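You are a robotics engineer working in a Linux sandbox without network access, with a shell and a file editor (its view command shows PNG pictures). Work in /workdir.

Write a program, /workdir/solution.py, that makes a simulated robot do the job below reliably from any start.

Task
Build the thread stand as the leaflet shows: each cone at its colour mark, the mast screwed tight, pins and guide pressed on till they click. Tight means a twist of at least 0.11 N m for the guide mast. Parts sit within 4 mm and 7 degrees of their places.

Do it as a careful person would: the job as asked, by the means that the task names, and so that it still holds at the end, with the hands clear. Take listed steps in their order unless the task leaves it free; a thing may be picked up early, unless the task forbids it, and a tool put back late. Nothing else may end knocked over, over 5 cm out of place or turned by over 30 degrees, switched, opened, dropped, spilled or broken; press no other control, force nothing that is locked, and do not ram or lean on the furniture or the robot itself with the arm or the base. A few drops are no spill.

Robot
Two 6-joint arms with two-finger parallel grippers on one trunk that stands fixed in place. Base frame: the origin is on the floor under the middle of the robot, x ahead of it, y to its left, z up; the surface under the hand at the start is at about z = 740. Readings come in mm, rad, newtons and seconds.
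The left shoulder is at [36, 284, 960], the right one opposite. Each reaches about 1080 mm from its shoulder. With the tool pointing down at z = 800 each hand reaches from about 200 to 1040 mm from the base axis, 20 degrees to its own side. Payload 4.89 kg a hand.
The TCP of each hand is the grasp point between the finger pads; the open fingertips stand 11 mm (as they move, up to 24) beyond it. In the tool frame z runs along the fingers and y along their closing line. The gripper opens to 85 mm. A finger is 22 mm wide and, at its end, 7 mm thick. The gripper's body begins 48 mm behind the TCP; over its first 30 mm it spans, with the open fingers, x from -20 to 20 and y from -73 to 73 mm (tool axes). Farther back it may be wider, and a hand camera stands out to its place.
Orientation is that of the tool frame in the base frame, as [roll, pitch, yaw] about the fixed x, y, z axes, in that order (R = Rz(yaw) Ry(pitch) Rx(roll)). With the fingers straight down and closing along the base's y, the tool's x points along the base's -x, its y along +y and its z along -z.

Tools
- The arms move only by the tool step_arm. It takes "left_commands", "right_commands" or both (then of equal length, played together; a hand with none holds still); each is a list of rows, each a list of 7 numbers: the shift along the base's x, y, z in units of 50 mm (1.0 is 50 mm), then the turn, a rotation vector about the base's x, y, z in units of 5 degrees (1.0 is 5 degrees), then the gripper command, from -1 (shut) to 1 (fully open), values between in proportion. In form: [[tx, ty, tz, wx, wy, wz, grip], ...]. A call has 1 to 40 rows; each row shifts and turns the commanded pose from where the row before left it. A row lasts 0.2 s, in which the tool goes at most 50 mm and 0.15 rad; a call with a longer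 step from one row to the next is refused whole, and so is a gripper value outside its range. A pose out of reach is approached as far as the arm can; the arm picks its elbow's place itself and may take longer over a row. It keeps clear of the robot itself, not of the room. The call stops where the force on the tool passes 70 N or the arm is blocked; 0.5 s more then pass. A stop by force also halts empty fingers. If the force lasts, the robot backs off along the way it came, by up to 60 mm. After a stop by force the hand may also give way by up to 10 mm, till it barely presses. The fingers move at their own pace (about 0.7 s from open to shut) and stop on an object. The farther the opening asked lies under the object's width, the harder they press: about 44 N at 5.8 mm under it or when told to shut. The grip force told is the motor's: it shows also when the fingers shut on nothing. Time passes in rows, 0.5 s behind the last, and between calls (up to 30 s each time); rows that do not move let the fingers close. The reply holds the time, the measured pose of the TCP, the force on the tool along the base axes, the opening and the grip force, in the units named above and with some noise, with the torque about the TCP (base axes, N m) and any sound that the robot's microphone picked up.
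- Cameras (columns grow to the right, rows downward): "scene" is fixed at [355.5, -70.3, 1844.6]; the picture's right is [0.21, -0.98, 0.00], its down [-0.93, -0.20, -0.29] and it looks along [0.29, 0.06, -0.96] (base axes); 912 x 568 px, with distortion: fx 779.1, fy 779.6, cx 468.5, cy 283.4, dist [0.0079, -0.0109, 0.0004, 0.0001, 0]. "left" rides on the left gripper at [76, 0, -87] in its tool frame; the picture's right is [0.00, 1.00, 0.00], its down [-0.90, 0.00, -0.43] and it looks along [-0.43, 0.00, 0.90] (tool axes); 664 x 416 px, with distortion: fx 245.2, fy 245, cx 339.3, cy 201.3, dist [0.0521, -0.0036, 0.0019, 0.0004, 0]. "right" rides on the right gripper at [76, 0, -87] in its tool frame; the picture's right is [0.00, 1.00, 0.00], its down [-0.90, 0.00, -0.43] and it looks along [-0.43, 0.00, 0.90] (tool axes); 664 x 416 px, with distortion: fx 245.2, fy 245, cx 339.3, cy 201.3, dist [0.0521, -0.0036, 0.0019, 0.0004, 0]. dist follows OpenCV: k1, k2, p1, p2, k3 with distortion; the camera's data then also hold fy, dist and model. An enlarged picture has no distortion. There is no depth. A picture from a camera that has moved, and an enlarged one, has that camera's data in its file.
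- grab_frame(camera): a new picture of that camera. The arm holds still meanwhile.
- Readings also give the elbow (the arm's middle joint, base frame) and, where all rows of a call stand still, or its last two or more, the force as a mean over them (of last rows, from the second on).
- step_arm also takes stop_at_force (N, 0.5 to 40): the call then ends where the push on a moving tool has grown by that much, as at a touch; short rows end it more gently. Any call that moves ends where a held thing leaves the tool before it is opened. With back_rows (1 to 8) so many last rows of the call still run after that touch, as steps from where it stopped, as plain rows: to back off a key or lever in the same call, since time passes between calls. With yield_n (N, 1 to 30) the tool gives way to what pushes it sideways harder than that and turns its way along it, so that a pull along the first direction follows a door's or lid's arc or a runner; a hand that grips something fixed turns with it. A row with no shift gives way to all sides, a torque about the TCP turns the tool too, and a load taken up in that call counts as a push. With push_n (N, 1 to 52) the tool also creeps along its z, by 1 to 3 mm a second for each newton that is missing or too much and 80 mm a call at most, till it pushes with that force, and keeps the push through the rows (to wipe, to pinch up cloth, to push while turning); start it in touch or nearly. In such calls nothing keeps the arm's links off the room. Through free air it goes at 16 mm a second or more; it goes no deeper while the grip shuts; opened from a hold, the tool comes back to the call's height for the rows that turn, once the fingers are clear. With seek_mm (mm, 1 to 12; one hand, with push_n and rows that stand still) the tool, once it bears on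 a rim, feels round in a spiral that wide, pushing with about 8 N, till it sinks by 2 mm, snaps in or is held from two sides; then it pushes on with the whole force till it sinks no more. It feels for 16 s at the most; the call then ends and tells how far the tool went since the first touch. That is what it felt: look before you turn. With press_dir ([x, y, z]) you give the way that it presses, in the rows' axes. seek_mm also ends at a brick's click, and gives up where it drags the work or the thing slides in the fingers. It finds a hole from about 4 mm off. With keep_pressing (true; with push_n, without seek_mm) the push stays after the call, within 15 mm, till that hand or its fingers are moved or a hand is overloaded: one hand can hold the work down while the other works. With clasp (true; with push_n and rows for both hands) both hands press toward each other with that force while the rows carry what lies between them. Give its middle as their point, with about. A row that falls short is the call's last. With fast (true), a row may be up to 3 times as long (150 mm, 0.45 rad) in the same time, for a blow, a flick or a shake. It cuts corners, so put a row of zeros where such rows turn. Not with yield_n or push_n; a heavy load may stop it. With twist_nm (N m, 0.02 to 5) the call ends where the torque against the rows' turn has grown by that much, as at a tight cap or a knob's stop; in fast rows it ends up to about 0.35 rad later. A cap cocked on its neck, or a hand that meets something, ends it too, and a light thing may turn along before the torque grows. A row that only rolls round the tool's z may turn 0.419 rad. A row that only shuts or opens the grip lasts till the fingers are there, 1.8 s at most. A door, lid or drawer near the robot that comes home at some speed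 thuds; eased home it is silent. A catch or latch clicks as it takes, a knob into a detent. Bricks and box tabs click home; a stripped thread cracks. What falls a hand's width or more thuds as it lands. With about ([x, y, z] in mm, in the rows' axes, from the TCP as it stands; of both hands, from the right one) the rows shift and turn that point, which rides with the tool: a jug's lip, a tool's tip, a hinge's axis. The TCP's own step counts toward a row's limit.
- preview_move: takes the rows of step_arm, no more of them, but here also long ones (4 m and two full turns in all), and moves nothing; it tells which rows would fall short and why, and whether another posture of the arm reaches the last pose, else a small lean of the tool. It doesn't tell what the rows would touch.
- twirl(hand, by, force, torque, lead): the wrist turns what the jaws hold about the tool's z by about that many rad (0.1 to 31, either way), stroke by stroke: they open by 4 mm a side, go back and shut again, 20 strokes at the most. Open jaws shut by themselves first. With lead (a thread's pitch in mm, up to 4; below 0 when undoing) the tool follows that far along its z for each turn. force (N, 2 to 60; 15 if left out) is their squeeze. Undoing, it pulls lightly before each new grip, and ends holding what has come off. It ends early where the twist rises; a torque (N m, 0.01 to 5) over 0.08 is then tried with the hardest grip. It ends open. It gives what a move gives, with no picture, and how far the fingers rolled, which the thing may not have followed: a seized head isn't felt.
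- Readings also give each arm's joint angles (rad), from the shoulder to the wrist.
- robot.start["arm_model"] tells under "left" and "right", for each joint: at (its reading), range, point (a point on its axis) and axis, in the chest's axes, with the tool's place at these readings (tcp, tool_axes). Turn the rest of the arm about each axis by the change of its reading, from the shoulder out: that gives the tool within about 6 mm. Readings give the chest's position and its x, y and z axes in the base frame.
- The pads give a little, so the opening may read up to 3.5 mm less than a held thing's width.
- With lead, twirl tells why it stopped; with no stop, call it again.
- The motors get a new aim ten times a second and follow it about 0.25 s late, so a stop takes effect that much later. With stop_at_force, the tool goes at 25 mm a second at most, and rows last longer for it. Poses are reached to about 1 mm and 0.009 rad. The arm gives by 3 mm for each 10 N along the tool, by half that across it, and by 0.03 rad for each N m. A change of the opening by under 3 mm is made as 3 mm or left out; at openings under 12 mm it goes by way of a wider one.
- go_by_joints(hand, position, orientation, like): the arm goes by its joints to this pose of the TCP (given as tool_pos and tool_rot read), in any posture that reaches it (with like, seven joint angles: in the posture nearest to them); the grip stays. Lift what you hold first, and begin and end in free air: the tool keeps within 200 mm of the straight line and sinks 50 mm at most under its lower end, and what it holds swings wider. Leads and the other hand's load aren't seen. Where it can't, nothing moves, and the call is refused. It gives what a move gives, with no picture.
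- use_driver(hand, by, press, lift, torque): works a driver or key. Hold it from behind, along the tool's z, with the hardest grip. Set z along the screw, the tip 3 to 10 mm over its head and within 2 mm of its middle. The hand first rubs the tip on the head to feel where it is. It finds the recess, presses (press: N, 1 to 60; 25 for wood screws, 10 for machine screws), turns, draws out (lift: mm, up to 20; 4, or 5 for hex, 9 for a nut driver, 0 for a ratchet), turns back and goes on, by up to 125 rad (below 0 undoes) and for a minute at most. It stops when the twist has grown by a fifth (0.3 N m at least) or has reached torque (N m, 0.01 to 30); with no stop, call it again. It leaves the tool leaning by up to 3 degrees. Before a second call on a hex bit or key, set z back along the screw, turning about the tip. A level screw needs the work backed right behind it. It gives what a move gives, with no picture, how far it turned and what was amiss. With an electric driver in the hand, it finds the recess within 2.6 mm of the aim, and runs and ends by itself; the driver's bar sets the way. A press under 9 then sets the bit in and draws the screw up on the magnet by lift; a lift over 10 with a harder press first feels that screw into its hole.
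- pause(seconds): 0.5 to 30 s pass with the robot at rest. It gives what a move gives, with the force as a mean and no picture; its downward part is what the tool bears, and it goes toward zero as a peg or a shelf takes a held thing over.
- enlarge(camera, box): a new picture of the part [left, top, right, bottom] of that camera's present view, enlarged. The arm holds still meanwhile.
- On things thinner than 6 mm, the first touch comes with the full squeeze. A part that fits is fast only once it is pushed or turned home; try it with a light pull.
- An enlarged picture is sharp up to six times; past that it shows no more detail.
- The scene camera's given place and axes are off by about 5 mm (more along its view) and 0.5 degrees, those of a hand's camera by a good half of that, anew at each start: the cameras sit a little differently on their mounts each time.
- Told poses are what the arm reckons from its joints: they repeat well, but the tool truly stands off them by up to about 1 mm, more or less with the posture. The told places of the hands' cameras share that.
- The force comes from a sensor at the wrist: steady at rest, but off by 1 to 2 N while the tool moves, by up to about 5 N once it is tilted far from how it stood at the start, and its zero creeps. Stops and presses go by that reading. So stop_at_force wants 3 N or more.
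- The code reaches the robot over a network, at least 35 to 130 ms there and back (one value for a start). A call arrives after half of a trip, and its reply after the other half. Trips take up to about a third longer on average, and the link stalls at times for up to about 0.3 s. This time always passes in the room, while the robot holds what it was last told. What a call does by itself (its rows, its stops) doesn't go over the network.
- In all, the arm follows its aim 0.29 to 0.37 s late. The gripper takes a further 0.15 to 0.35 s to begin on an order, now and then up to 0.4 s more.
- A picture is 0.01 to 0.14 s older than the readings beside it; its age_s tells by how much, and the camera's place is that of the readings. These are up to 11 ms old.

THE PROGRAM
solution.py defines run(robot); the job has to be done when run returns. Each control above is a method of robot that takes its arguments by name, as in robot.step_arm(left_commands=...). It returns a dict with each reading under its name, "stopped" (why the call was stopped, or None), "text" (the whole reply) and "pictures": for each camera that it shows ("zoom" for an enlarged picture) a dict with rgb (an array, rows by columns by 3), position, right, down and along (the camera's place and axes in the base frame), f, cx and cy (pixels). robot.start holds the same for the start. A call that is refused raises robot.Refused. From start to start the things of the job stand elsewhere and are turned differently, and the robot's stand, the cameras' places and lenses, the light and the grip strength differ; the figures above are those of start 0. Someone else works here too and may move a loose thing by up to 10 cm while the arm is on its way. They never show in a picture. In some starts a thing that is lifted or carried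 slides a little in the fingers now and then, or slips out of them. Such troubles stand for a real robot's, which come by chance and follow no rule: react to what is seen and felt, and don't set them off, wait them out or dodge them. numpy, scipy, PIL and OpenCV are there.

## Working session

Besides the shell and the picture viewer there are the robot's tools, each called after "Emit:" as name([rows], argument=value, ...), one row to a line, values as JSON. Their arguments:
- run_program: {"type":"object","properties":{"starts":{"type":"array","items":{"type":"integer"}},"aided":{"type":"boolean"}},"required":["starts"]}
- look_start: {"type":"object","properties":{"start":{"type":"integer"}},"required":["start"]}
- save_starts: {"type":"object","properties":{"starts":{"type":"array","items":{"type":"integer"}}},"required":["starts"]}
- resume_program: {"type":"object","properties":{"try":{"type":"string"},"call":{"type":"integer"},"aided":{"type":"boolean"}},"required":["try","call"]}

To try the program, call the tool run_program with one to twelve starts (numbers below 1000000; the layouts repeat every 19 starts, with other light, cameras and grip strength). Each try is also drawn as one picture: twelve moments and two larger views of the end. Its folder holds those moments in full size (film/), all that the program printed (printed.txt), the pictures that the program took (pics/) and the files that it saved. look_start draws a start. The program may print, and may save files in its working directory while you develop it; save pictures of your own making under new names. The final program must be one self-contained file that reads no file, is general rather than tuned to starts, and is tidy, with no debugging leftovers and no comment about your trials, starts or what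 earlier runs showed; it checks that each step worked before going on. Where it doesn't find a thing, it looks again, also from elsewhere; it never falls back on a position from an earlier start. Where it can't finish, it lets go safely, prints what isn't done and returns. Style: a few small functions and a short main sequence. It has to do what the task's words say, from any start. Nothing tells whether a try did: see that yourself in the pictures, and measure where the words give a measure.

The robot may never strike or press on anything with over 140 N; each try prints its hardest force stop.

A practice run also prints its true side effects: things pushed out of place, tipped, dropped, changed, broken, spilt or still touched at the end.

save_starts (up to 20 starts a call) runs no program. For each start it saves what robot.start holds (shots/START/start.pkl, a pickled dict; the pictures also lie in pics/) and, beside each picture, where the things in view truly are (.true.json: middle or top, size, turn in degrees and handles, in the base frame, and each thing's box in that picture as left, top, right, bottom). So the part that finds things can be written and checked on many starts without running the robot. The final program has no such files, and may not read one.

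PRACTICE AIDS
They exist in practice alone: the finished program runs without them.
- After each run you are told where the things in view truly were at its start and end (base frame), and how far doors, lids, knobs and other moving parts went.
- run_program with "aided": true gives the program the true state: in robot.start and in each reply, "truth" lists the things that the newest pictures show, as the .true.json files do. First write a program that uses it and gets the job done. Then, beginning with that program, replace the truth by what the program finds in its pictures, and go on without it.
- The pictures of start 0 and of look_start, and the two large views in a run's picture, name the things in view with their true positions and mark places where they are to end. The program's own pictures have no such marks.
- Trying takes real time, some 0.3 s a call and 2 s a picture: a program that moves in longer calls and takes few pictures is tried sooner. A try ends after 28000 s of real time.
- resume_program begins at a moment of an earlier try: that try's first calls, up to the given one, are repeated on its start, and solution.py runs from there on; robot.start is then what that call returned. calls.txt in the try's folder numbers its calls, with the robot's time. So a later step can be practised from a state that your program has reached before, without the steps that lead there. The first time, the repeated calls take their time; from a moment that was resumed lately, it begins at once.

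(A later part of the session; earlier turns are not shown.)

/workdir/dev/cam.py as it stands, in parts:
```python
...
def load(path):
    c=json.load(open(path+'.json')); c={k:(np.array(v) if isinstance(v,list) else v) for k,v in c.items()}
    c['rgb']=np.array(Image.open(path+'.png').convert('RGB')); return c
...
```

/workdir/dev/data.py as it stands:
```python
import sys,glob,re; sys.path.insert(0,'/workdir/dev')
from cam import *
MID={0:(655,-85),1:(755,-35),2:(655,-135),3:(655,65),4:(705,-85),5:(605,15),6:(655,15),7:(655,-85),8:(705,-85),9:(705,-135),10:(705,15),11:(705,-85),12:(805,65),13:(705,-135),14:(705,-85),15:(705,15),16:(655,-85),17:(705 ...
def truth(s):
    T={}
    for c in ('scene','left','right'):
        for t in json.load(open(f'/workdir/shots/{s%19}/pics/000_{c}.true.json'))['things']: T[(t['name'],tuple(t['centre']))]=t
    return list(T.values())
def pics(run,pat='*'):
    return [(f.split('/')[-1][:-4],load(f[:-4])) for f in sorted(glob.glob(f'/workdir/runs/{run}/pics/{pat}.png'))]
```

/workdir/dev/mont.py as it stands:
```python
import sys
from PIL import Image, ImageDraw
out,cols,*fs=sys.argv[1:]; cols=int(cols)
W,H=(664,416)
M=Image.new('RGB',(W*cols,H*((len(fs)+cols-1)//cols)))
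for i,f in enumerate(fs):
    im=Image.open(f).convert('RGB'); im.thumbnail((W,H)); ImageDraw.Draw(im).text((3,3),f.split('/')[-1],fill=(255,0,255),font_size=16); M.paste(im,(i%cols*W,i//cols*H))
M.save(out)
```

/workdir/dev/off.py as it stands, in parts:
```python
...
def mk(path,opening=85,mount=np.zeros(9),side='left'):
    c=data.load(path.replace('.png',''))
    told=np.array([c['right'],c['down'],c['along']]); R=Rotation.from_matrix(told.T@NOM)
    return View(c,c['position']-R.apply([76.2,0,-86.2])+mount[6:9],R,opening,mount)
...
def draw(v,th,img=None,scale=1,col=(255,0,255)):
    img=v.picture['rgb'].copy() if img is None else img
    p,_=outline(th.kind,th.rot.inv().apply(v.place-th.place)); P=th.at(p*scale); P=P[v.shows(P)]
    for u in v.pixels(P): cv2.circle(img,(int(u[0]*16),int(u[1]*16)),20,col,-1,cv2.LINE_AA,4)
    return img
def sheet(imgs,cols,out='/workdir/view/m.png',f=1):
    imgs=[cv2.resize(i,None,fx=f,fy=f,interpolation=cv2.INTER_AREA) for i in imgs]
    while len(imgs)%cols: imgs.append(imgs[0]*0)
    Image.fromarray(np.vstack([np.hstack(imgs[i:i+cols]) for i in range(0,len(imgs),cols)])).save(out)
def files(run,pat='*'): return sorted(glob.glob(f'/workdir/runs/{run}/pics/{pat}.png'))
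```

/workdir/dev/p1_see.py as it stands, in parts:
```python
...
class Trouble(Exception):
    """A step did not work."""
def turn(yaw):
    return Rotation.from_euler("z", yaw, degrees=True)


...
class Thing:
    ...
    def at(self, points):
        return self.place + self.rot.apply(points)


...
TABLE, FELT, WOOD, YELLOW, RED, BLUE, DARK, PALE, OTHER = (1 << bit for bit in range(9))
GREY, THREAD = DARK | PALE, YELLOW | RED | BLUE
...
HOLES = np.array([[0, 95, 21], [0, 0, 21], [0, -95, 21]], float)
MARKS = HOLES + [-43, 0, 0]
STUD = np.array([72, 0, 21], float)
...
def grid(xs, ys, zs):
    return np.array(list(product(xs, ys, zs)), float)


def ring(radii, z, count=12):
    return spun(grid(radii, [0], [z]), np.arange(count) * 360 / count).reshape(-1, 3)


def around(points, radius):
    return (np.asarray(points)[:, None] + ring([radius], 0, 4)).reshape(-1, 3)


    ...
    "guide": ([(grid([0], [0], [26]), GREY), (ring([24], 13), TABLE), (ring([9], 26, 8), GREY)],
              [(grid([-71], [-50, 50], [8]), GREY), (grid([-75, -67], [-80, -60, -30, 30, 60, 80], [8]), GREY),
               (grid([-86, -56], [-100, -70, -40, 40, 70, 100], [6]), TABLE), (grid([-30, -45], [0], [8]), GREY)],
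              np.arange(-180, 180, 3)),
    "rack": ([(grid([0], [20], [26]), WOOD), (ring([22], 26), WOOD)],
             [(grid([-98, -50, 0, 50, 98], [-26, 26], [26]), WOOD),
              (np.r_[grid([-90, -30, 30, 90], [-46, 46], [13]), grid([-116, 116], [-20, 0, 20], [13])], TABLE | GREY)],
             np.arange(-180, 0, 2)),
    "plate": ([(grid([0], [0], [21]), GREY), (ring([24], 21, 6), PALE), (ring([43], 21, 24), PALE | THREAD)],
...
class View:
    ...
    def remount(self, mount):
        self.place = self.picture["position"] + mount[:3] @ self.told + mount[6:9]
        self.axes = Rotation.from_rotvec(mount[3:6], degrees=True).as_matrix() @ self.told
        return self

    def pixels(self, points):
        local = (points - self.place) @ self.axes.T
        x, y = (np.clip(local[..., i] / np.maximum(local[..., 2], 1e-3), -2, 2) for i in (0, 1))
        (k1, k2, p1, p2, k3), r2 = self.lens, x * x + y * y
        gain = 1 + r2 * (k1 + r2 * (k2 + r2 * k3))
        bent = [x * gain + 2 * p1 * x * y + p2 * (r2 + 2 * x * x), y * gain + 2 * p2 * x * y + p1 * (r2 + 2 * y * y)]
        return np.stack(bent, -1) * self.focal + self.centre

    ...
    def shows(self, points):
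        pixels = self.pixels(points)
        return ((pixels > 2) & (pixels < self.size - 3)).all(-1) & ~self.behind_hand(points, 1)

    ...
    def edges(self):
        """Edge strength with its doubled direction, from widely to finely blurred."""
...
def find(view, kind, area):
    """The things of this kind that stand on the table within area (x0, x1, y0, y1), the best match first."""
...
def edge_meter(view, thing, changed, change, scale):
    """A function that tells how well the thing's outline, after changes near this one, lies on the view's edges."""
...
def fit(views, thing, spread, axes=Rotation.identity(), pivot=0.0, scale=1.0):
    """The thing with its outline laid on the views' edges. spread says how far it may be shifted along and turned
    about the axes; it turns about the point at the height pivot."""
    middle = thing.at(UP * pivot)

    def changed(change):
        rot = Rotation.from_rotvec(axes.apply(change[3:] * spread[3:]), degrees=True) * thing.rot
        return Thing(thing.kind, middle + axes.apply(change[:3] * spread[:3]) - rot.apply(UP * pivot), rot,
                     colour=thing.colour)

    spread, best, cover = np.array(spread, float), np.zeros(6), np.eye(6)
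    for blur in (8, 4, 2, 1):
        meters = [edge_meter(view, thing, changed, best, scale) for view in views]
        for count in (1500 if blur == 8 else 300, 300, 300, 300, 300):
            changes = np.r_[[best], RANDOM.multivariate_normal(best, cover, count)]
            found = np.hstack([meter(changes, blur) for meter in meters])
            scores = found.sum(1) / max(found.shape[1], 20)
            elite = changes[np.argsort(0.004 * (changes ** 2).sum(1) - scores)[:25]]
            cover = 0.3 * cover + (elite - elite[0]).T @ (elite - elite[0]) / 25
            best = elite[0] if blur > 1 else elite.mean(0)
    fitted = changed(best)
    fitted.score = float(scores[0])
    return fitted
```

```bash
cd /workdir/dev && python3 - <<'EOF'
s=open('p1_see.py').read()
s=s.replace('''[(grid([-71], [-50, 50], [8]), GREY), (grid([-75''','''[(grid([-45], [0], [8]), GREY), (grid([-71], [-60, 60], [8]), GREY), (grid([-75''').replace(", (grid([-30, -45], [0], [8]), GREY)],","],")
s=s.replace('''    "rack": ([(grid([0], [20], [26]), WOOD), (ring([22], 26), WOOD)],
             [(grid([-98, -50, 0, 50, 98], [-26, 26], [26]), WOOD),
              (np.r_[grid([-90, -30, 30, 90], [-46, 46], [13]), grid([-116, 116], [-20, 0, 20], [13])], TABLE | GREY)],
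''','''    "rack": ([(grid([0], [20], [26]), WOOD), (ring([27], 26), WOOD | PALE)],
             [(grid([98], [0], [26]), WOOD), (grid([-98, 98], [-26, 0, 26], [26]), WOOD),
              (grid([-116, 116], [-20, 0, 20], [13]), TABLE | GREY), (grid([-50, 0, 50], [-26, 26], [26]), WOOD),
              (grid([-90, -30, 30, 90], [-46, 46], [13]), TABLE | GREY)],
''')
s=s.replace('''    for blur in (8, 4, 2, 1):
        meters = [edge_meter(view, thing, changed, best, scale) for view in views]
        for count in (1500 if blur == 8 else 300, 300, 300, 300, 300):
''','''    widest = spread[:3].max() * views[0].focal[0] / np.linalg.norm(middle - views[0].place) / 2
    for blur, first_count in ((8, 1500), (4, 300), (2, 300), (1, 300)):
        blur = max(level for level in (1, 2, 4, 8) if level <= max(1, min(blur, widest)))
        meters = [edge_meter(view, thing, changed, best, scale) for view in views]
        for count in (first_count, 300, 300, 300, 300):
''').replace("best = elite[0] if blur > 1 else elite.mean(0)","best = elite[0]")
s+='''

def calibrate(views, plate):
    """The camera's mount (see View) and the plate's yaw that make the views agree on the plate's holes and marks."""
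    sightings = []
    for view in views:
        seen = (find(view, "plate", np.repeat(plate.place[:2], 2) + [-21, 21, -21, 21]) + [plate])[0]
        for kind, point in [("hole", hole) for hole in HOLES] + [("mark", mark) for mark in MARKS]:
            if view.shows(around([seen.at(point)], 14)).all():
                circle = fit([view], Thing(kind, seen.at(point)), [2.5, 2.5, 0, 0, 0, 0])
                if circle.score > 0.35:
                    sightings.append((view, point, view.pixels(circle.place)))

    def misses(unknown):
        for view in views:
            view.remount(unknown[:9])
        placed = Thing("plate", plate.place, turn(unknown[9]))
        return np.r_[np.ravel([view.pixels(placed.at(point)) - pixel for view, point, pixel in sightings]),
                     unknown * 0.15 / [3, 3, 3, 0.5, 0.5, 0.5, 8, 8, 1, 5]]

    if len(sightings) < 12:
        raise Trouble("too little of the base plate shows")
    solved = least_squares(misses, np.zeros(10), loss="cauchy", f_scale=0.3)
    print("calib", len(sightings), solved.x.round(2), np.percentile(abs(solved.fun), [50, 90]).round(2))  #DBG
    return solved.x[:9], solved.x[9]
'''
open('p1_see.py','w').write(s)
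EOF
cat > t3.py <<'EOF'
from off import *
import time
C={}
for s in (0,1,2,3,4,5,6,7,8,9,10,12):
    for side in ('left','right'):
        V=[mk(f) for f in files(f'006_start{s}','*'+side)[4:9]]; t=time.time()
        C[s,side]=calibrate(V,Thing('plate',np.array([*data.MID[s],740.])))[0]
print(time.time()-t)
pickle.dump(C,open('C.pkl','wb'))
EOF
python3 t3.py
```

```text
calib 23 [ 1.66 -0.11 -2.21  0.22 -0.16  0.38  1.05 -0.4   1.08  0.05] [0.07 0.2 ]
calib 23 [-0.22 -1.43 -0.72 -0.23  0.05  0.21 -0.36 -1.62  0.92  0.03] [0.08 0.22]
calib 23 [-1.5   2.76 -1.28 -0.03 -0.35  0.05  0.85  0.3   0.57  0.08] [0.07 0.16]
calib 23 [ 0.73 -0.99 -6.44  0.04 -0.17 -0.09 -0.13 -0.79  1.07  0.05] [0.06 0.25]
calib 23 [-2.96 -0.38 -1.39  0.08 -0.56 -0.19 -0.91 -0.03  0.32  0.16] [0.07 0.21]
calib 23 [-2.68  0.14 -2.64  0.23 -0.08  0.06 -0.02  1.73  0.96  0.11] [0.09 0.26]
calib 23 [-1.79 -1.14 -9.48  0.27 -0.06 -0.13 -0.42  0.83  0.69 -0.01] [0.08 0.24]
calib 23 [-0.6  -1.73 -0.   -0.05  0.11 -0.06  0.77 -0.01  1.13  0.07] [0.09 0.3 ]
calib 23 [ 1.74 -2.99 -0.2   0.29 -0.41  0.18  0.35 -0.86  1.02  0.01] [0.1  0.29]
calib 23 [-0.28  3.15 -2.05 -0.07 -0.11 -0.07 -0.59 -0.04  1.6  -0.01] [0.08 0.31]
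calib 23 [-0.2   0.94  1.55 -0.03 -0.    0.15 -0.24 -0.2   0.8   0.31] [0.07 0.21]
calib 23 [ 2.77  2.46 -1.69  0.05  0.05  0.28 -0.89  0.33  0.02  0.1 ] [0.07 0.26]
calib 23 [-1.22  2.01 -1.26 -0.03 -0.13  0.16 -0.27  0.78  0.22  0.11] [0.05 0.12]
calib 23 [-0.25 -0.78 -0.67  0.14  0.05  0.15  0.08 -0.16  0.37  0.05] [0.07 0.26]
calib 23 [ 0.02 -4.87  4.28  0.58 -0.1  -0.06 -0.66 -0.    1.61  0.01] [0.13 0.34]
calib 23 [ 0.88 -1.94  0.68 -0.06 -0.37 -0.14 -0.2   0.9   0.31  0.09] [0.09 0.28]
calib 23 [-1.33  1.82  0.58  0.11 -0.2   0.15 -0.19 -1.22  0.52  0.17] [0.06 0.15]
calib 23 [ 0.11  1.58 -2.65 -0.01  0.11 -0.28 -0.02 -0.21 -0.13  0.13] [0.06 0.17]
calib 23 [-1.24  2.67 -0.01  0.25 -0.45 -0.17 -0.42  0.89  0.17  0.04] [0.07 0.18]
calib 23 [-2.08  1.99 -1.71 -0.03 -0.14  0.11  0.75  0.56  0.53  0.12] [0.08 0.23]
calib 23 [ 2.86  0.89 -0.68  0.1  -0.28  0.02  0.66 -0.97  0.32  0.12] [0.06 0.23]
calib 23 [-1.41 -3.6  -3.3  -0.01 -0.18 -0.02 -0.84  0.15  1.23 -0.02] [0.1  0.23]
calib 23 [ 1.91  1.53 -1.47  0.16  0.38 -0.25 -0.71 -1.25  0.35  0.05] [0.07 0.17]
calib 25 [-1.66  1.16 -3.27 -0.22 -0.17 -0.11 -0.81  0.84  1.18 -0.07] [0.09 0.26]
1.4207944869995117
```

```bash
cd /workdir/dev && cat > t4.py <<'EOF'
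from off import *
out=[]
for s in (0,1,2,4,5,6,8,9,10):
  for side in ('left','right'):
    views=[mk(f) for f in files(f'006_start{s}','*'+side)[4:9]]; plate=Thing('plate',np.array([*data.MID[s],740.])); S=[]
    for view in views:
        seen = (find(view, "plate", np.repeat(plate.place[:2], 2) + [-21, 21, -21, 21]) + [plate])[0]
        for kind, point in [("hole", hole) for hole in HOLES] + [("mark", mark) for mark in MARKS]:
            if view.shows(around([seen.at(point)], 14)).all():
                c = fit([view], Thing(kind, seen.at(point)), [2.5, 2.5, 0, 0, 0, 0]); S.append((view, point,kind, view.pixels(c.place),c.score))
    def misses(u):
        for v in views: v.remount(u[:9])
        P=Thing('plate',plate.place,turn(u[9]))
        return np.r_[np.ravel([v.pixels(P.at(p*[1,1+u[12]/95,1]+(k=='mark')*np.array([u[10],0,u[11]])))-px for v,p,k,px,_ in S]),u*.01]
    r=least_squares(misses,np.zeros(13),loss='cauchy',f_scale=.3); out.append([*r.x[[8,10,11,12]],np.percentile(abs(r.fun),90),min(x[-1] for x in S)])
print(np.mean(out,0),np.std(out,0))
EOF
python3 t4.py
```

```text
[ 1.49 -0.12  0.33  0.34  0.19  0.75] [1.04 0.15 0.15 0.3  0.04 0.01]
```

```bash
cd /workdir/dev && sed -i 's/MARKS = HOLES + \[-43, 0, 0\]/MARKS = HOLES + [-43, 0, 0.3]/; s/8, 8, 1, 5\]/8, 8, 0.1, 5]/' p1_see.py && python3 t3.py | head -2 && cat > t5.py <<'EOF'
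from off import *
C=pickle.load(open('C.pkl','rb'))
def V(run,n,side,o): return mk(files(run+'_start0',f'{n:03d}_*')[0],o,C[0,side])
def held(v,dz): return v.tool_place+[0,0,-dz]
cases=[]
def case(v,kind,place,spread,pivot,yaw=0,scale=1):
    t=fit(v,Thing(kind,np.array(place,float),turn(yaw)),spread,pivot=pivot,scale=scale)
    print(kind,t.place,t.place-place,t.rot.as_rotvec(degrees=True),round(t.score,2)); return [draw(x,t,scale=scale) for x in v]
def allcases():
    I=[]
    I+=case([V('004',6,'left',40)],'pin',[810,182,746],[3,3,0,1,1,0],0)
    v=V('004',18,'left',12); I+=case([v,V('004',17,'left',12)],'pin',held(v,97),[2,2,2,2,2,0],97)[:1]
    I+=case([V('005',4,'left',40)],'mast',[813,32,746],[3,3,0,1,1,0],0)
    v=V('005',13,'left',14); I+=case([v,V('005',12,'left',14)],'mast',held(v,159),[2,2,2,2,2,0],159)[:1]
    v=V('004',128,'left',58); I+=case([v],'dish',held(v,22),[2,2,2,2,2,0],5)
    v=V('005',73,'left',46); I+=case([v],'pad',held(v,22.5),[2,2,2,2,2,0],4,scale=np.array([1,.93,1]))
    v=V('005',84,'right',65); I+=case([v],'holder',[634,-332,740],[3,3,0,0,0,0],0)
    v=V('005',90,'right',38); I+=case([v],'holder',held(v,40),[2,2,2,2,2,0],30)
    v=V('005',100,'right',70); I+=case([v],'cone',[822,-240,740],[3,3,0,0,0,0],0)
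    v=V('005',106,'right',45); I+=case([v],'cone',held(v,98),[2,2,2,2,2,0],90)
    v=V('005',116,'right',50); I+=case([v,V('005',115,'right',50)],'guide',[534,-317,740],[3,3,0,0,0,3],0)[:1]
    v=V('005',124,'right',26); I+=case([v,V('005',123,'right',26)],'guide',held(v,28),[2,2,2,2,2,2],13)[1:]
    sheet(I,3)
if __name__=='__main__': allcases()
EOF
python3 t5.py
```

```text
calib 23 [ 1.68 -0.07 -2.31  0.23 -0.16  0.38  1.05 -0.41  0.99  0.05] [0.07 0.21]
calib 23 [-0.2  -1.28 -0.86 -0.25  0.06  0.2  -0.37 -1.62  0.86  0.02] [0.08 0.21]
pin [810.38 180.4  746.  ] [ 0.38 -1.6   0.  ] [-0.47  0.    0.  ] 0.75
pin [649.79  11.81 770.63] [-3.32  1.85  1.3 ] [1.16 2.5  0.  ] 0.57
mast [813.6   32.16 746.  ] [0.6  0.16 0.  ] [0.01 0.1  0.  ] 0.49
mast [724.49 -86.93 778.75] [-0.81 -1.64  1.12] [-1.54 -0.36  0.  ] 0.33
dish [ 654.58 -180.06  852.54] [ 1.51  0.23 -1.64] [0.57 0.3  0.  ] 0.72
pad [ 656.13 -181.05  853.87] [ 2.42  0.04 -4.29] [-0.71 -1.97  0.  ] 0.43
holder [ 634.22 -332.65  740.  ] [ 0.22 -0.65  0.  ] [0. 0. 0.] 0.74
holder [ 655.96 -180.34  858.06] [ 1.96 -0.67 -2.97] [-1.11  0.63  0.  ] 0.61
cone [ 822.75 -240.89  740.  ] [ 0.75 -0.89  0.  ] [0. 0. 0.] 0.43
cone [ 651.78 -183.1   871.07] [-2.48 -2.52 -2.83] [-1.65  2.44  0.  ] 0.4
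guide [ 531.2  -319.24  740.  ] [-2.8  -2.24  0.  ] [ 0.    0.   -0.34] 0.67
guide [723.3  -84.45 956.94] [-1.71  0.24 -0.35] [-0.01 -1.38  0.24] 0.66Traceback (most recent call last):
  File "/workdir/dev/t5.py", line 24, in <module>
    if __name__=='__main__': allcases()
                             ~~~~~~~~^^
  File "/workdir/dev/t5.py", line 23, in allcases
    sheet(I,3)
    ~~~~~^^^^^
  File "/workdir/dev/off.py", line 24, in sheet
    Image.fromarray(np.vstack([np.hstack(imgs[i:i+cols]) for i in range(0,len(imgs),cols)])).save(out)
                               ~~~~~~~~~^^^^^^^^^^^^^^^^
    return _nx.concatenate(arrs, 1, dtype=dtype, casting=casting)
           ~~~~~~~~~~~~~~~^^^^^^^^^^^^^^^^^^^^^^^^^^^^^^^^^^^^^^^
ValueError: all the input array dimensions except for the concatenation axis must match exactly, but along dimension 0, the array at index 0 has size 415 and the array at index 2 has size 416
```

View /workdir/view/m.png

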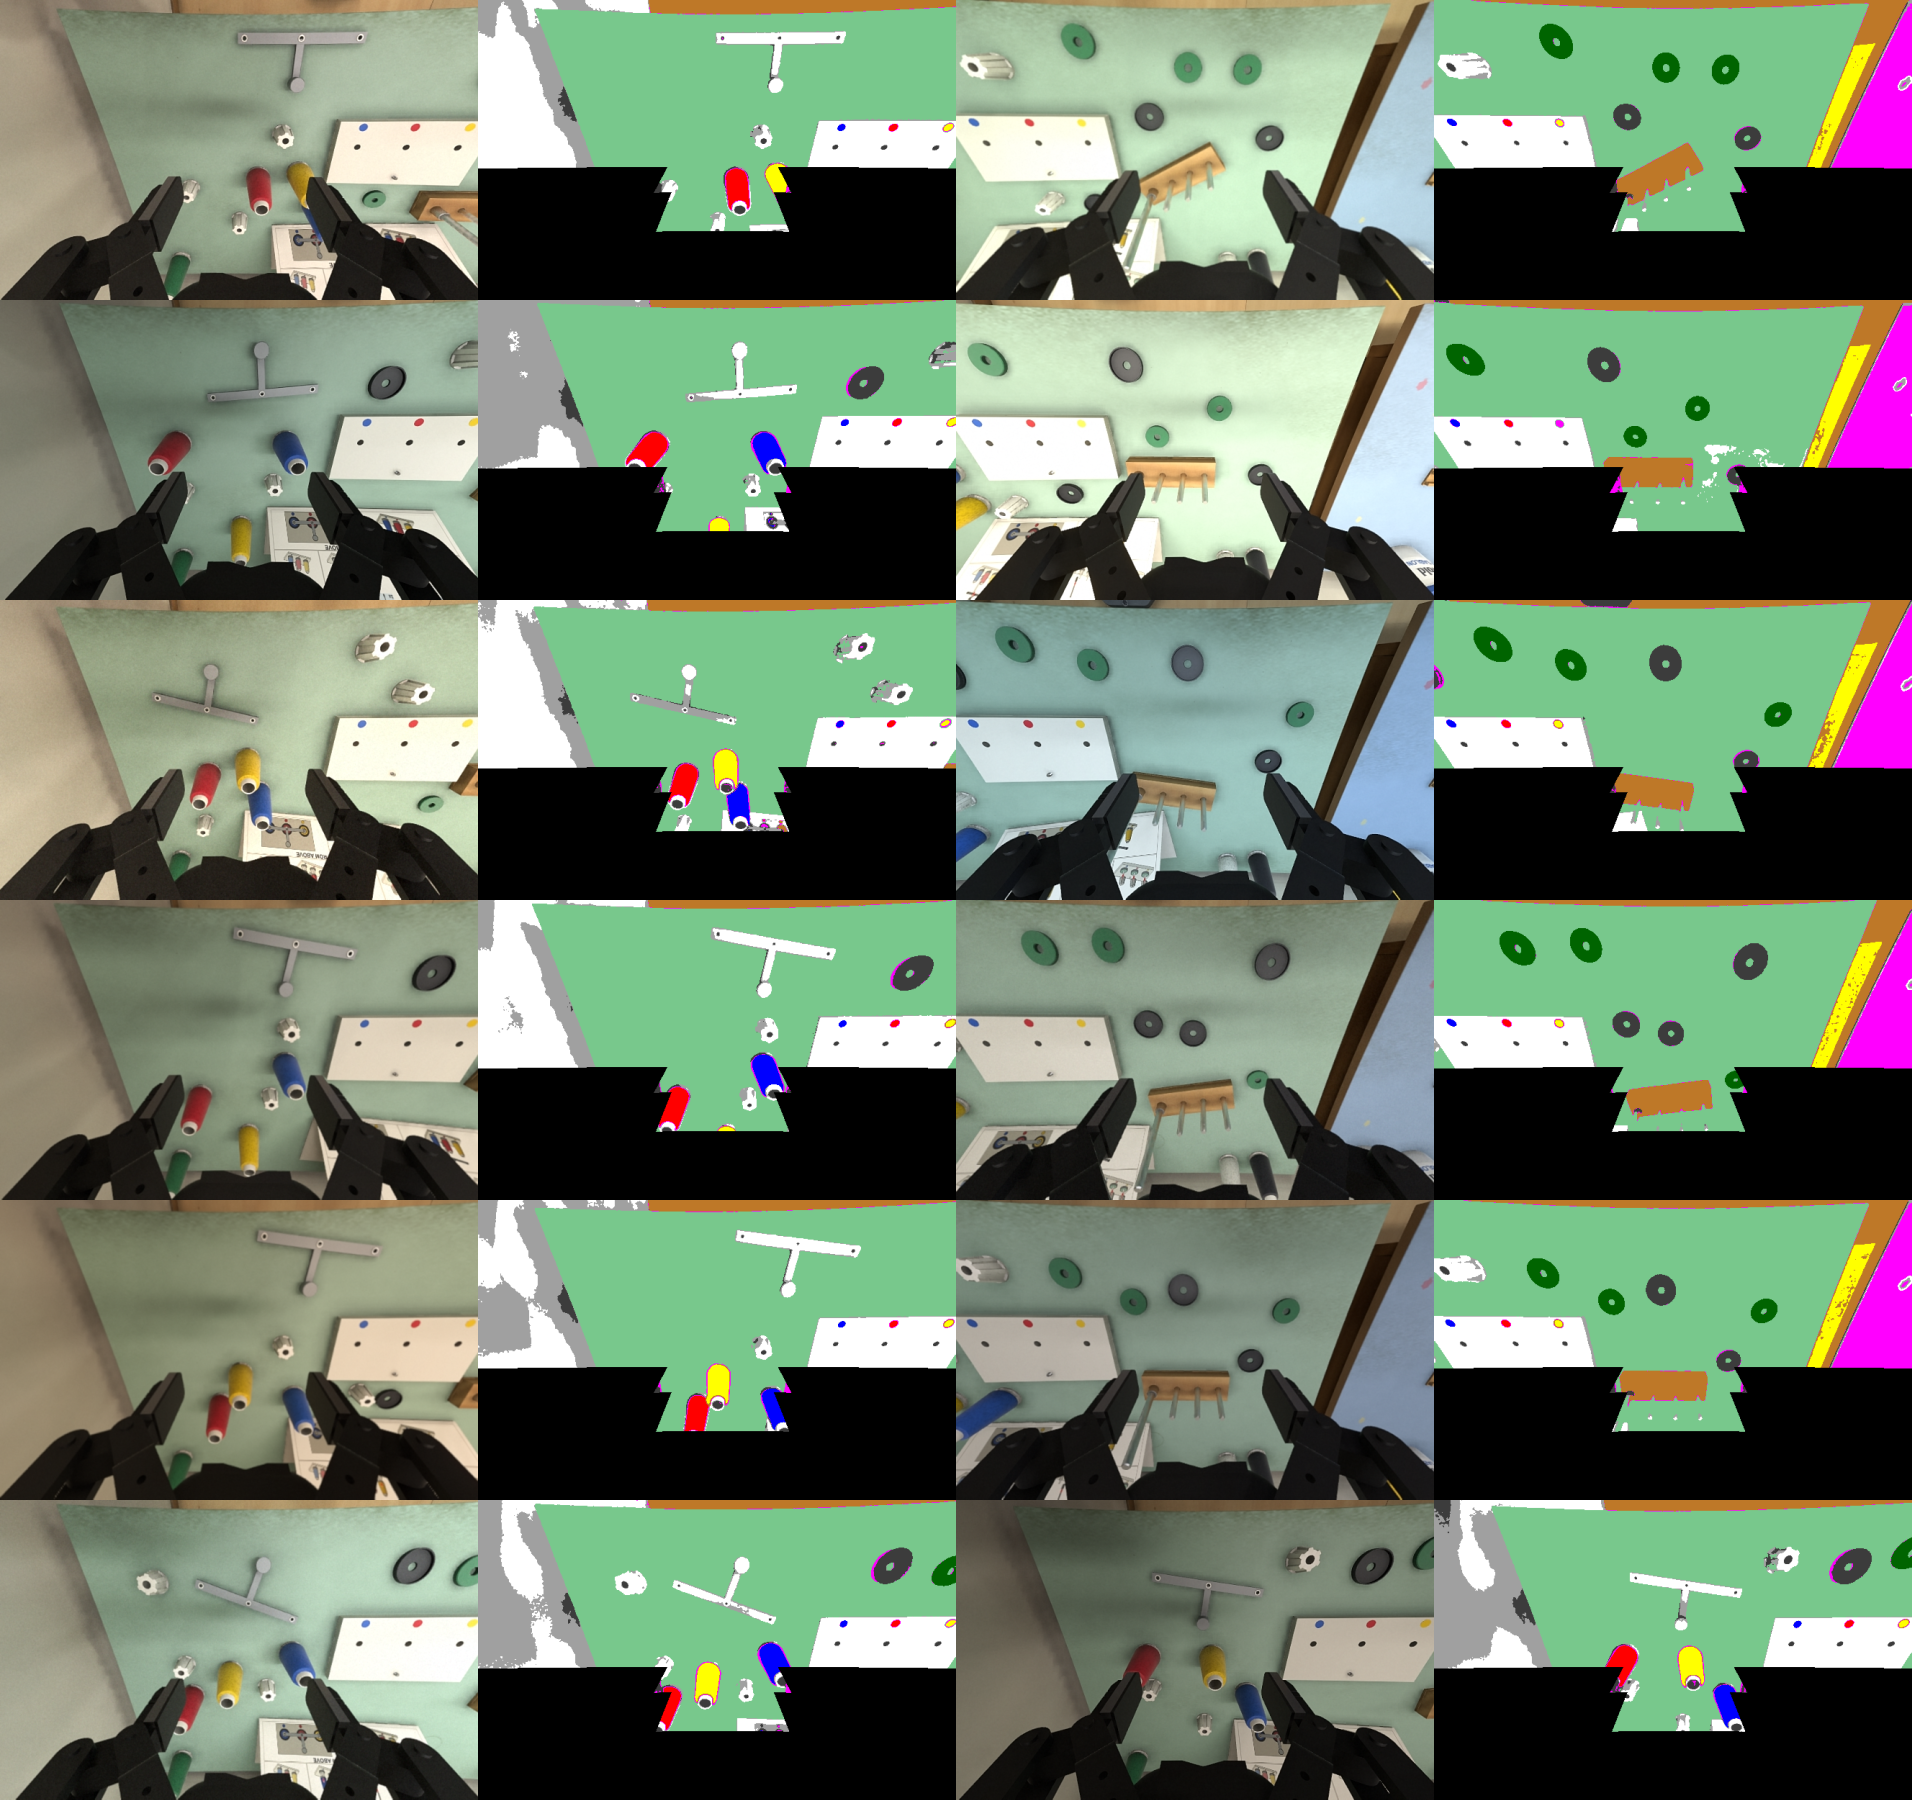

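```bash
cd /workdir/dev && sed -i 's/8, 8, 0.1, 5\]/8, 8, 1, 5]/' p1_see.py && sed -i 's/imgs=\[cv2.resize(i,None,fx=f,fy=f,interpolation=cv2.INTER_AREA) for i in imgs\]/imgs=[cv2.resize(i,(int(664*f),int(416*f)),interpolation=cv2.INTER_AREA) for i in imgs]/' off.py && python3 t5.py >/dev/null && echo ok
```

```text
ok
```

View /workdir/view/m.png

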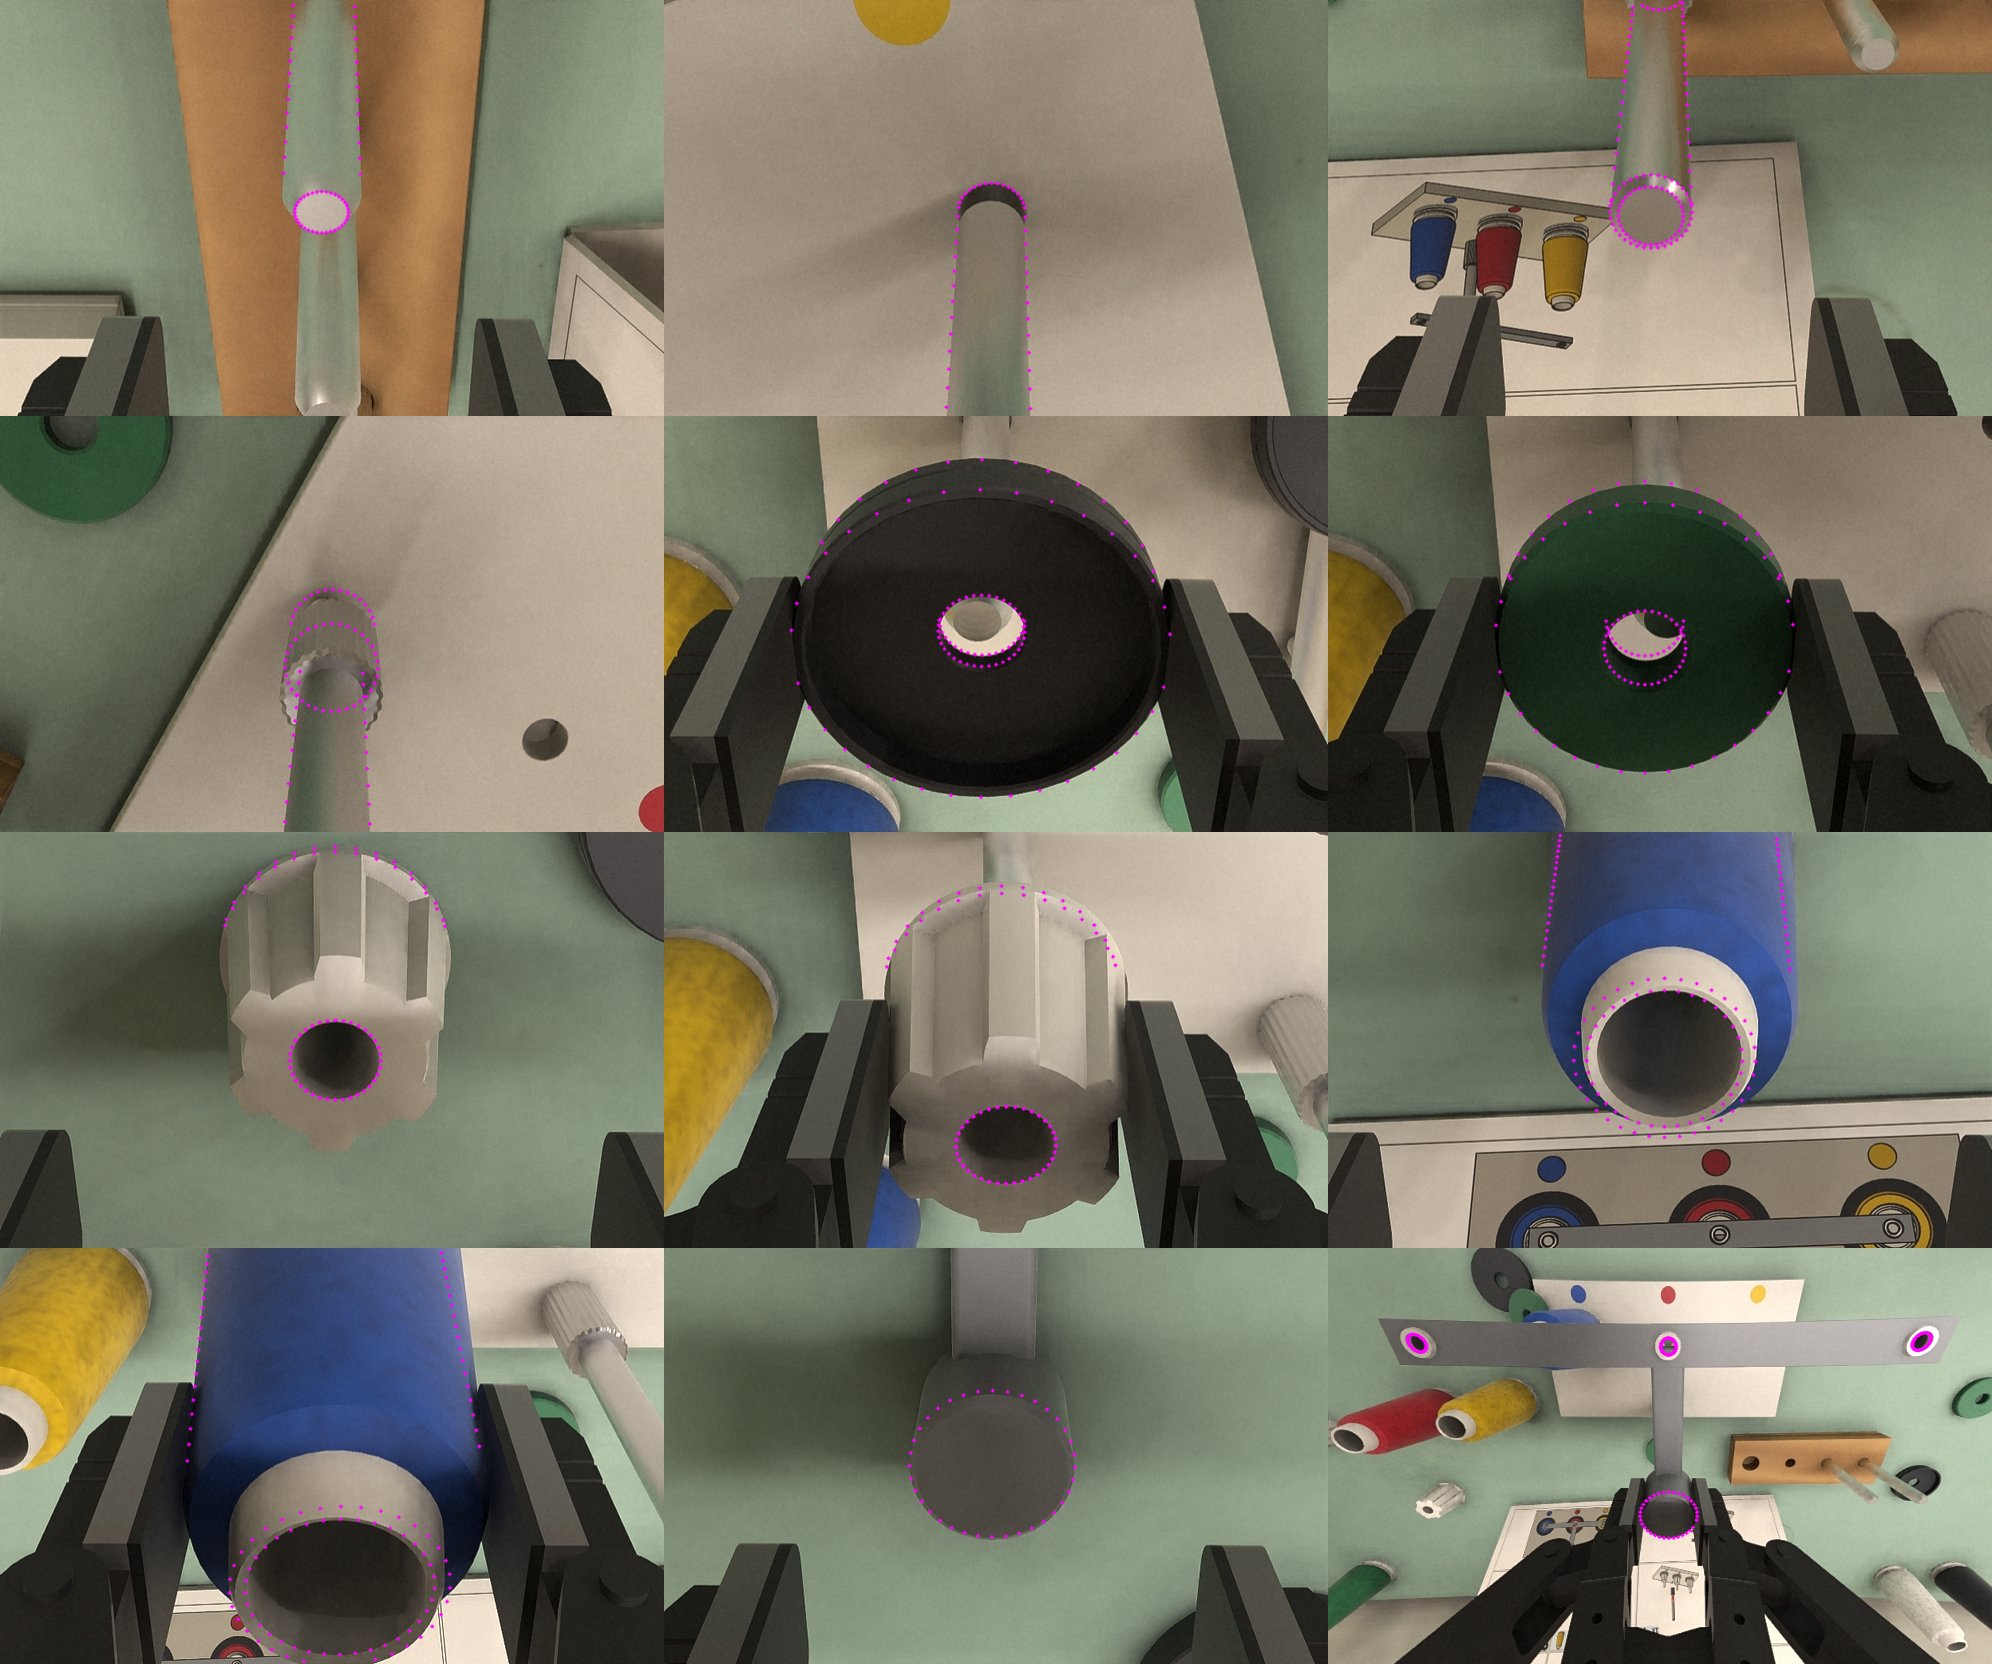

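```bash
cd /workdir/dev && cat > t6.py <<'EOF'
from t5 import *
from scipy.ndimage import maximum_filter
def resp(v,th,rs,zs,side):
    eye=th.rot.inv().apply(v.place-th.place); out=ring([1],0,72); e=eye[:2]/np.hypot(*eye[:2])
    out=out[side*(out[:,:2]@e)>=.15*abs(side)-1e-9]
    P=rs[:,None,None,None]*out+zs[None,:,None,None]*UP; sh=P.shape[:-1]
    A=th.at(P.reshape(-1,3)); B=th.at((P+.1*np.cross(UP,out)).reshape(-1,3)); u=v.pixels(A); al=(v.pixels(B)-u)@[1,1j]; ac=(-al**2/abs(al)**2).reshape(sh)
    ok=v.shows(A).reshape(sh); u=np.float32(u).reshape(sh+(2,))
    f=np.stack([cv2.remap(v.edges[1],x,None,cv2.INTER_LINEAR) for x in u])
    return ((f[...,0]*ac.real+f[...,1]*ac.imag)*ok).sum(-1)/np.maximum(ok.sum(-1),len(out)*.5)
def peaks(V,TH,rr,zr,name,n=7):
    rs=np.arange(*rr,.1); zs=np.arange(*zr,.2)
    for side in (0,1,-1):
        M=np.mean([resp(v,th,rs,zs,side) for v,th in zip(V,TH)],0); i,j=np.nonzero((M==maximum_filter(M,(9,13)))&(M>.3)); o=np.argsort(-M[i,j])[:n]
        print(name,side,' '.join(f'(r{rs[a]:.1f} z{zs[b]:.1f} {M[a,b]:.2f})' for a,b in zip(i[o],j[o])))
def one(v,circ,place,spread=[3,3,0,0,0,0]):
    OUTLINES['x']=(circ,[]); t=fit([v],Thing('x',np.array(place,float)),spread); print('  axis',t.place-place,round(t.score,2)); return t
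if __name__=='__main__':
    v=V('005',84,'right',65); t=one(v,[(0,0,40,6.8,0)],[634,-332,740]); peaks([v],[t],(4,25),(-4,44),'holder')
    v=V('005',90,'right',38); t=one(v,[(0,0,40,6.8,0)],held(v,41)); peaks([v],[t],(4,25),(-4,44),'holderH')
    v=V('005',100,'right',70); t=one(v,[(0,0,110,11.5,0),(0,0,110,13.3,0)],[822,-240,740]); peaks([v],[t],(8,30),(80,114),'cone')
    w=V('005',99,'right',70); peaks([w],[t],(20,32),(-4,20),'conefoot',3)
    v=V('005',116,'right',50); t=one(v,[(0,0,26,13,0)],[532,-319,740]); peaks([v],[t],(8,16),(-2,30),'guide',4)
    v=V('004',128,'left',58); t=one(v,[(0,0,10,29,-1),(0,0,0,29,1)],held(v,23)); peaks([v],[t],(5,32),(-3,14),'dish')
    v=V('005',58,'left',58); t=one(v,[(0,0,10,29,-1),(0,0,0,29,1)],held(v,23)); peaks([v],[t],(5,32),(-3,14),'dish')
    v=V('005',4,'left',40); t=one(v,[(0,0,190,5.5,0)],[813,32,746]); peaks([v],[t],(3,9),(184,193),'mast',3)
    w=V('005',3,'left',40); peaks([w],[t],(8,14),(10,60),'sleeve',3)
    v=V('005',13,'left',14); t=one(v,[(0,0,35,10.5,0)],held(v,160)); peaks([v],[t],(5,13),(-4,45),'sleeveH',4)
EOF
python3 t6.py
```

```text
  axis [ 0.24 -0.62  0.  ] 0.88
holder 0 (r6.7 z40.0 0.88) (r6.0 z38.2 0.79) (r21.7 z3.2 0.46) (r4.2 z41.2 0.32)
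holder 1 (r6.6 z39.6 0.94) (r21.7 z3.0 0.75) (r4.0 z8.2 0.49)
holder -1 (r6.6 z40.4 0.85) (r5.7 z38.8 0.70) (r16.2 z-3.2 0.31) (r14.2 z-0.4 0.31)
  axis [0.63 0.12 0.  ] 0.75
holderH 0 (r6.8 z40.0 0.75) (r5.3 z37.8 0.59) (r14.1 z40.0 0.40) (r21.8 z0.4 0.31)
holderH 1 (r6.7 z39.8 0.86) (r21.7 z0.0 0.42) (r21.8 z2.8 0.42) (r14.2 z40.2 0.34) (r4.0 z19.4 0.30)
holderH -1 (r6.6 z40.2 0.68) (r6.3 z36.2 0.58) (r4.0 z43.0 0.52) (r14.1 z40.0 0.36) (r23.3 z30.6 0.36) (r17.8 z38.4 0.33)
  axis [-0.49  0.07  0.  ] 0.57
cone 0 (r11.0 z110.6 0.88) (r14.1 z100.8 0.69) (r12.2 z113.2 0.69) (r19.9 z99.8 0.66)
cone 1 (r11.0 z110.6 0.92) (r14.3 z101.6 0.91) (r19.9 z99.8 0.55) (r18.5 z112.0 0.39)
cone -1 (r10.8 z111.0 0.85) (r13.1 z110.4 0.76) (r19.7 z100.0 0.75) (r11.2 z105.4 0.62) (r14.3 z105.2 0.59) (r21.7 z94.0 0.58) (r14.7 z99.6 0.51)
conefoot 0 (r27.1 z7.4 0.32)
conefoot 1 (r28.2 z14.4 0.58) (r31.9 z6.6 0.38)
conefoot -1 
  axis [-0.29 -0.27  0.  ] 0.65
guide 0 (r12.9 z26.0 0.67) (r12.0 z27.4 0.54)
guide 1 (r13.0 z26.2 0.49) (r13.2 z10.0 0.37) (r11.0 z21.6 0.36) (r13.0 z2.2 0.36)
guide -1 (r13.0 z25.6 0.87)
  axis [0.89 0.24 0.  ] 0.65
dish 0 (r6.2 z2.0 0.75) (r6.8 z3.4 0.68) (r28.6 z10.0 0.66) (r27.0 z9.2 0.62) (r27.8 z11.0 0.54) (r27.8 z8.4 0.49) (r29.1 z1.0 0.47)
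dish 1 (r6.8 z3.4 0.89) (r29.0 z0.6 0.73) (r27.2 z9.8 0.53) (r28.6 z10.2 0.50) (r26.6 z5.6 0.36)
dish -1 (r6.9 z0.6 0.92) (r29.0 z9.6 0.86) (r26.6 z9.8 0.77) (r24.8 z13.8 0.67) (r5.0 z-0.8 0.45) (r27.0 z4.2 0.38) (r5.0 z5.8 0.32)
  axis [1.4  0.16 0.  ] 0.76
dish 0 (r6.2 z2.0 0.66) (r28.7 z10.2 0.65) (r6.9 z3.4 0.62) (r27.1 z9.4 0.61) (r27.8 z11.0 0.51) (r29.3 z1.2 0.49) (r31.6 z6.6 0.48)
dish 1 (r29.1 z0.4 0.74) (r6.9 z3.4 0.71) (r26.7 z8.4 0.54) (r27.3 z9.8 0.52) (r29.2 z11.4 0.49)
dish -1 (r6.9 z0.6 0.91) (r29.1 z9.6 0.85) (r26.9 z9.6 0.76) (r25.0 z13.8 0.68) (r26.2 z12.6 0.63) (r6.9 z3.4 0.49) (r6.3 z5.6 0.39)
  axis [1.03 0.07 0.  ] 0.49
mast 0 (r7.0 z188.0 0.56) (r5.4 z190.0 0.50)
mast 1 (r6.9 z187.8 0.58) (r5.4 z189.8 0.56)
mast -1 (r5.1 z190.8 0.56) (r7.1 z187.8 0.54)
sleeve 0 (r11.0 z33.6 0.42) (r13.2 z20.4 0.40)
sleeve 1 (r10.7 z34.2 0.73) (r13.3 z19.6 0.64)
sleeve -1 
  axis [-2.73  1.8   0.  ] 0.29
sleeveH 0 (r11.3 z38.0 0.34)
sleeveH 1 (r6.9 z37.8 0.50) (r10.9 z36.4 0.46) (r11.3 z0.2 0.42) (r11.5 z42.6 0.35)
sleeveH -1 
```

```bash
cd /workdir && python3 dev/mont.py view/m.png 3 shots/{2,5,12}/pics/000_scene.png runs/006_start2/pics/000_right.png $(ls runs/006_start2/pics/*right.png | sed -n 2,3p) && echo ok
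```

```text
ok
```

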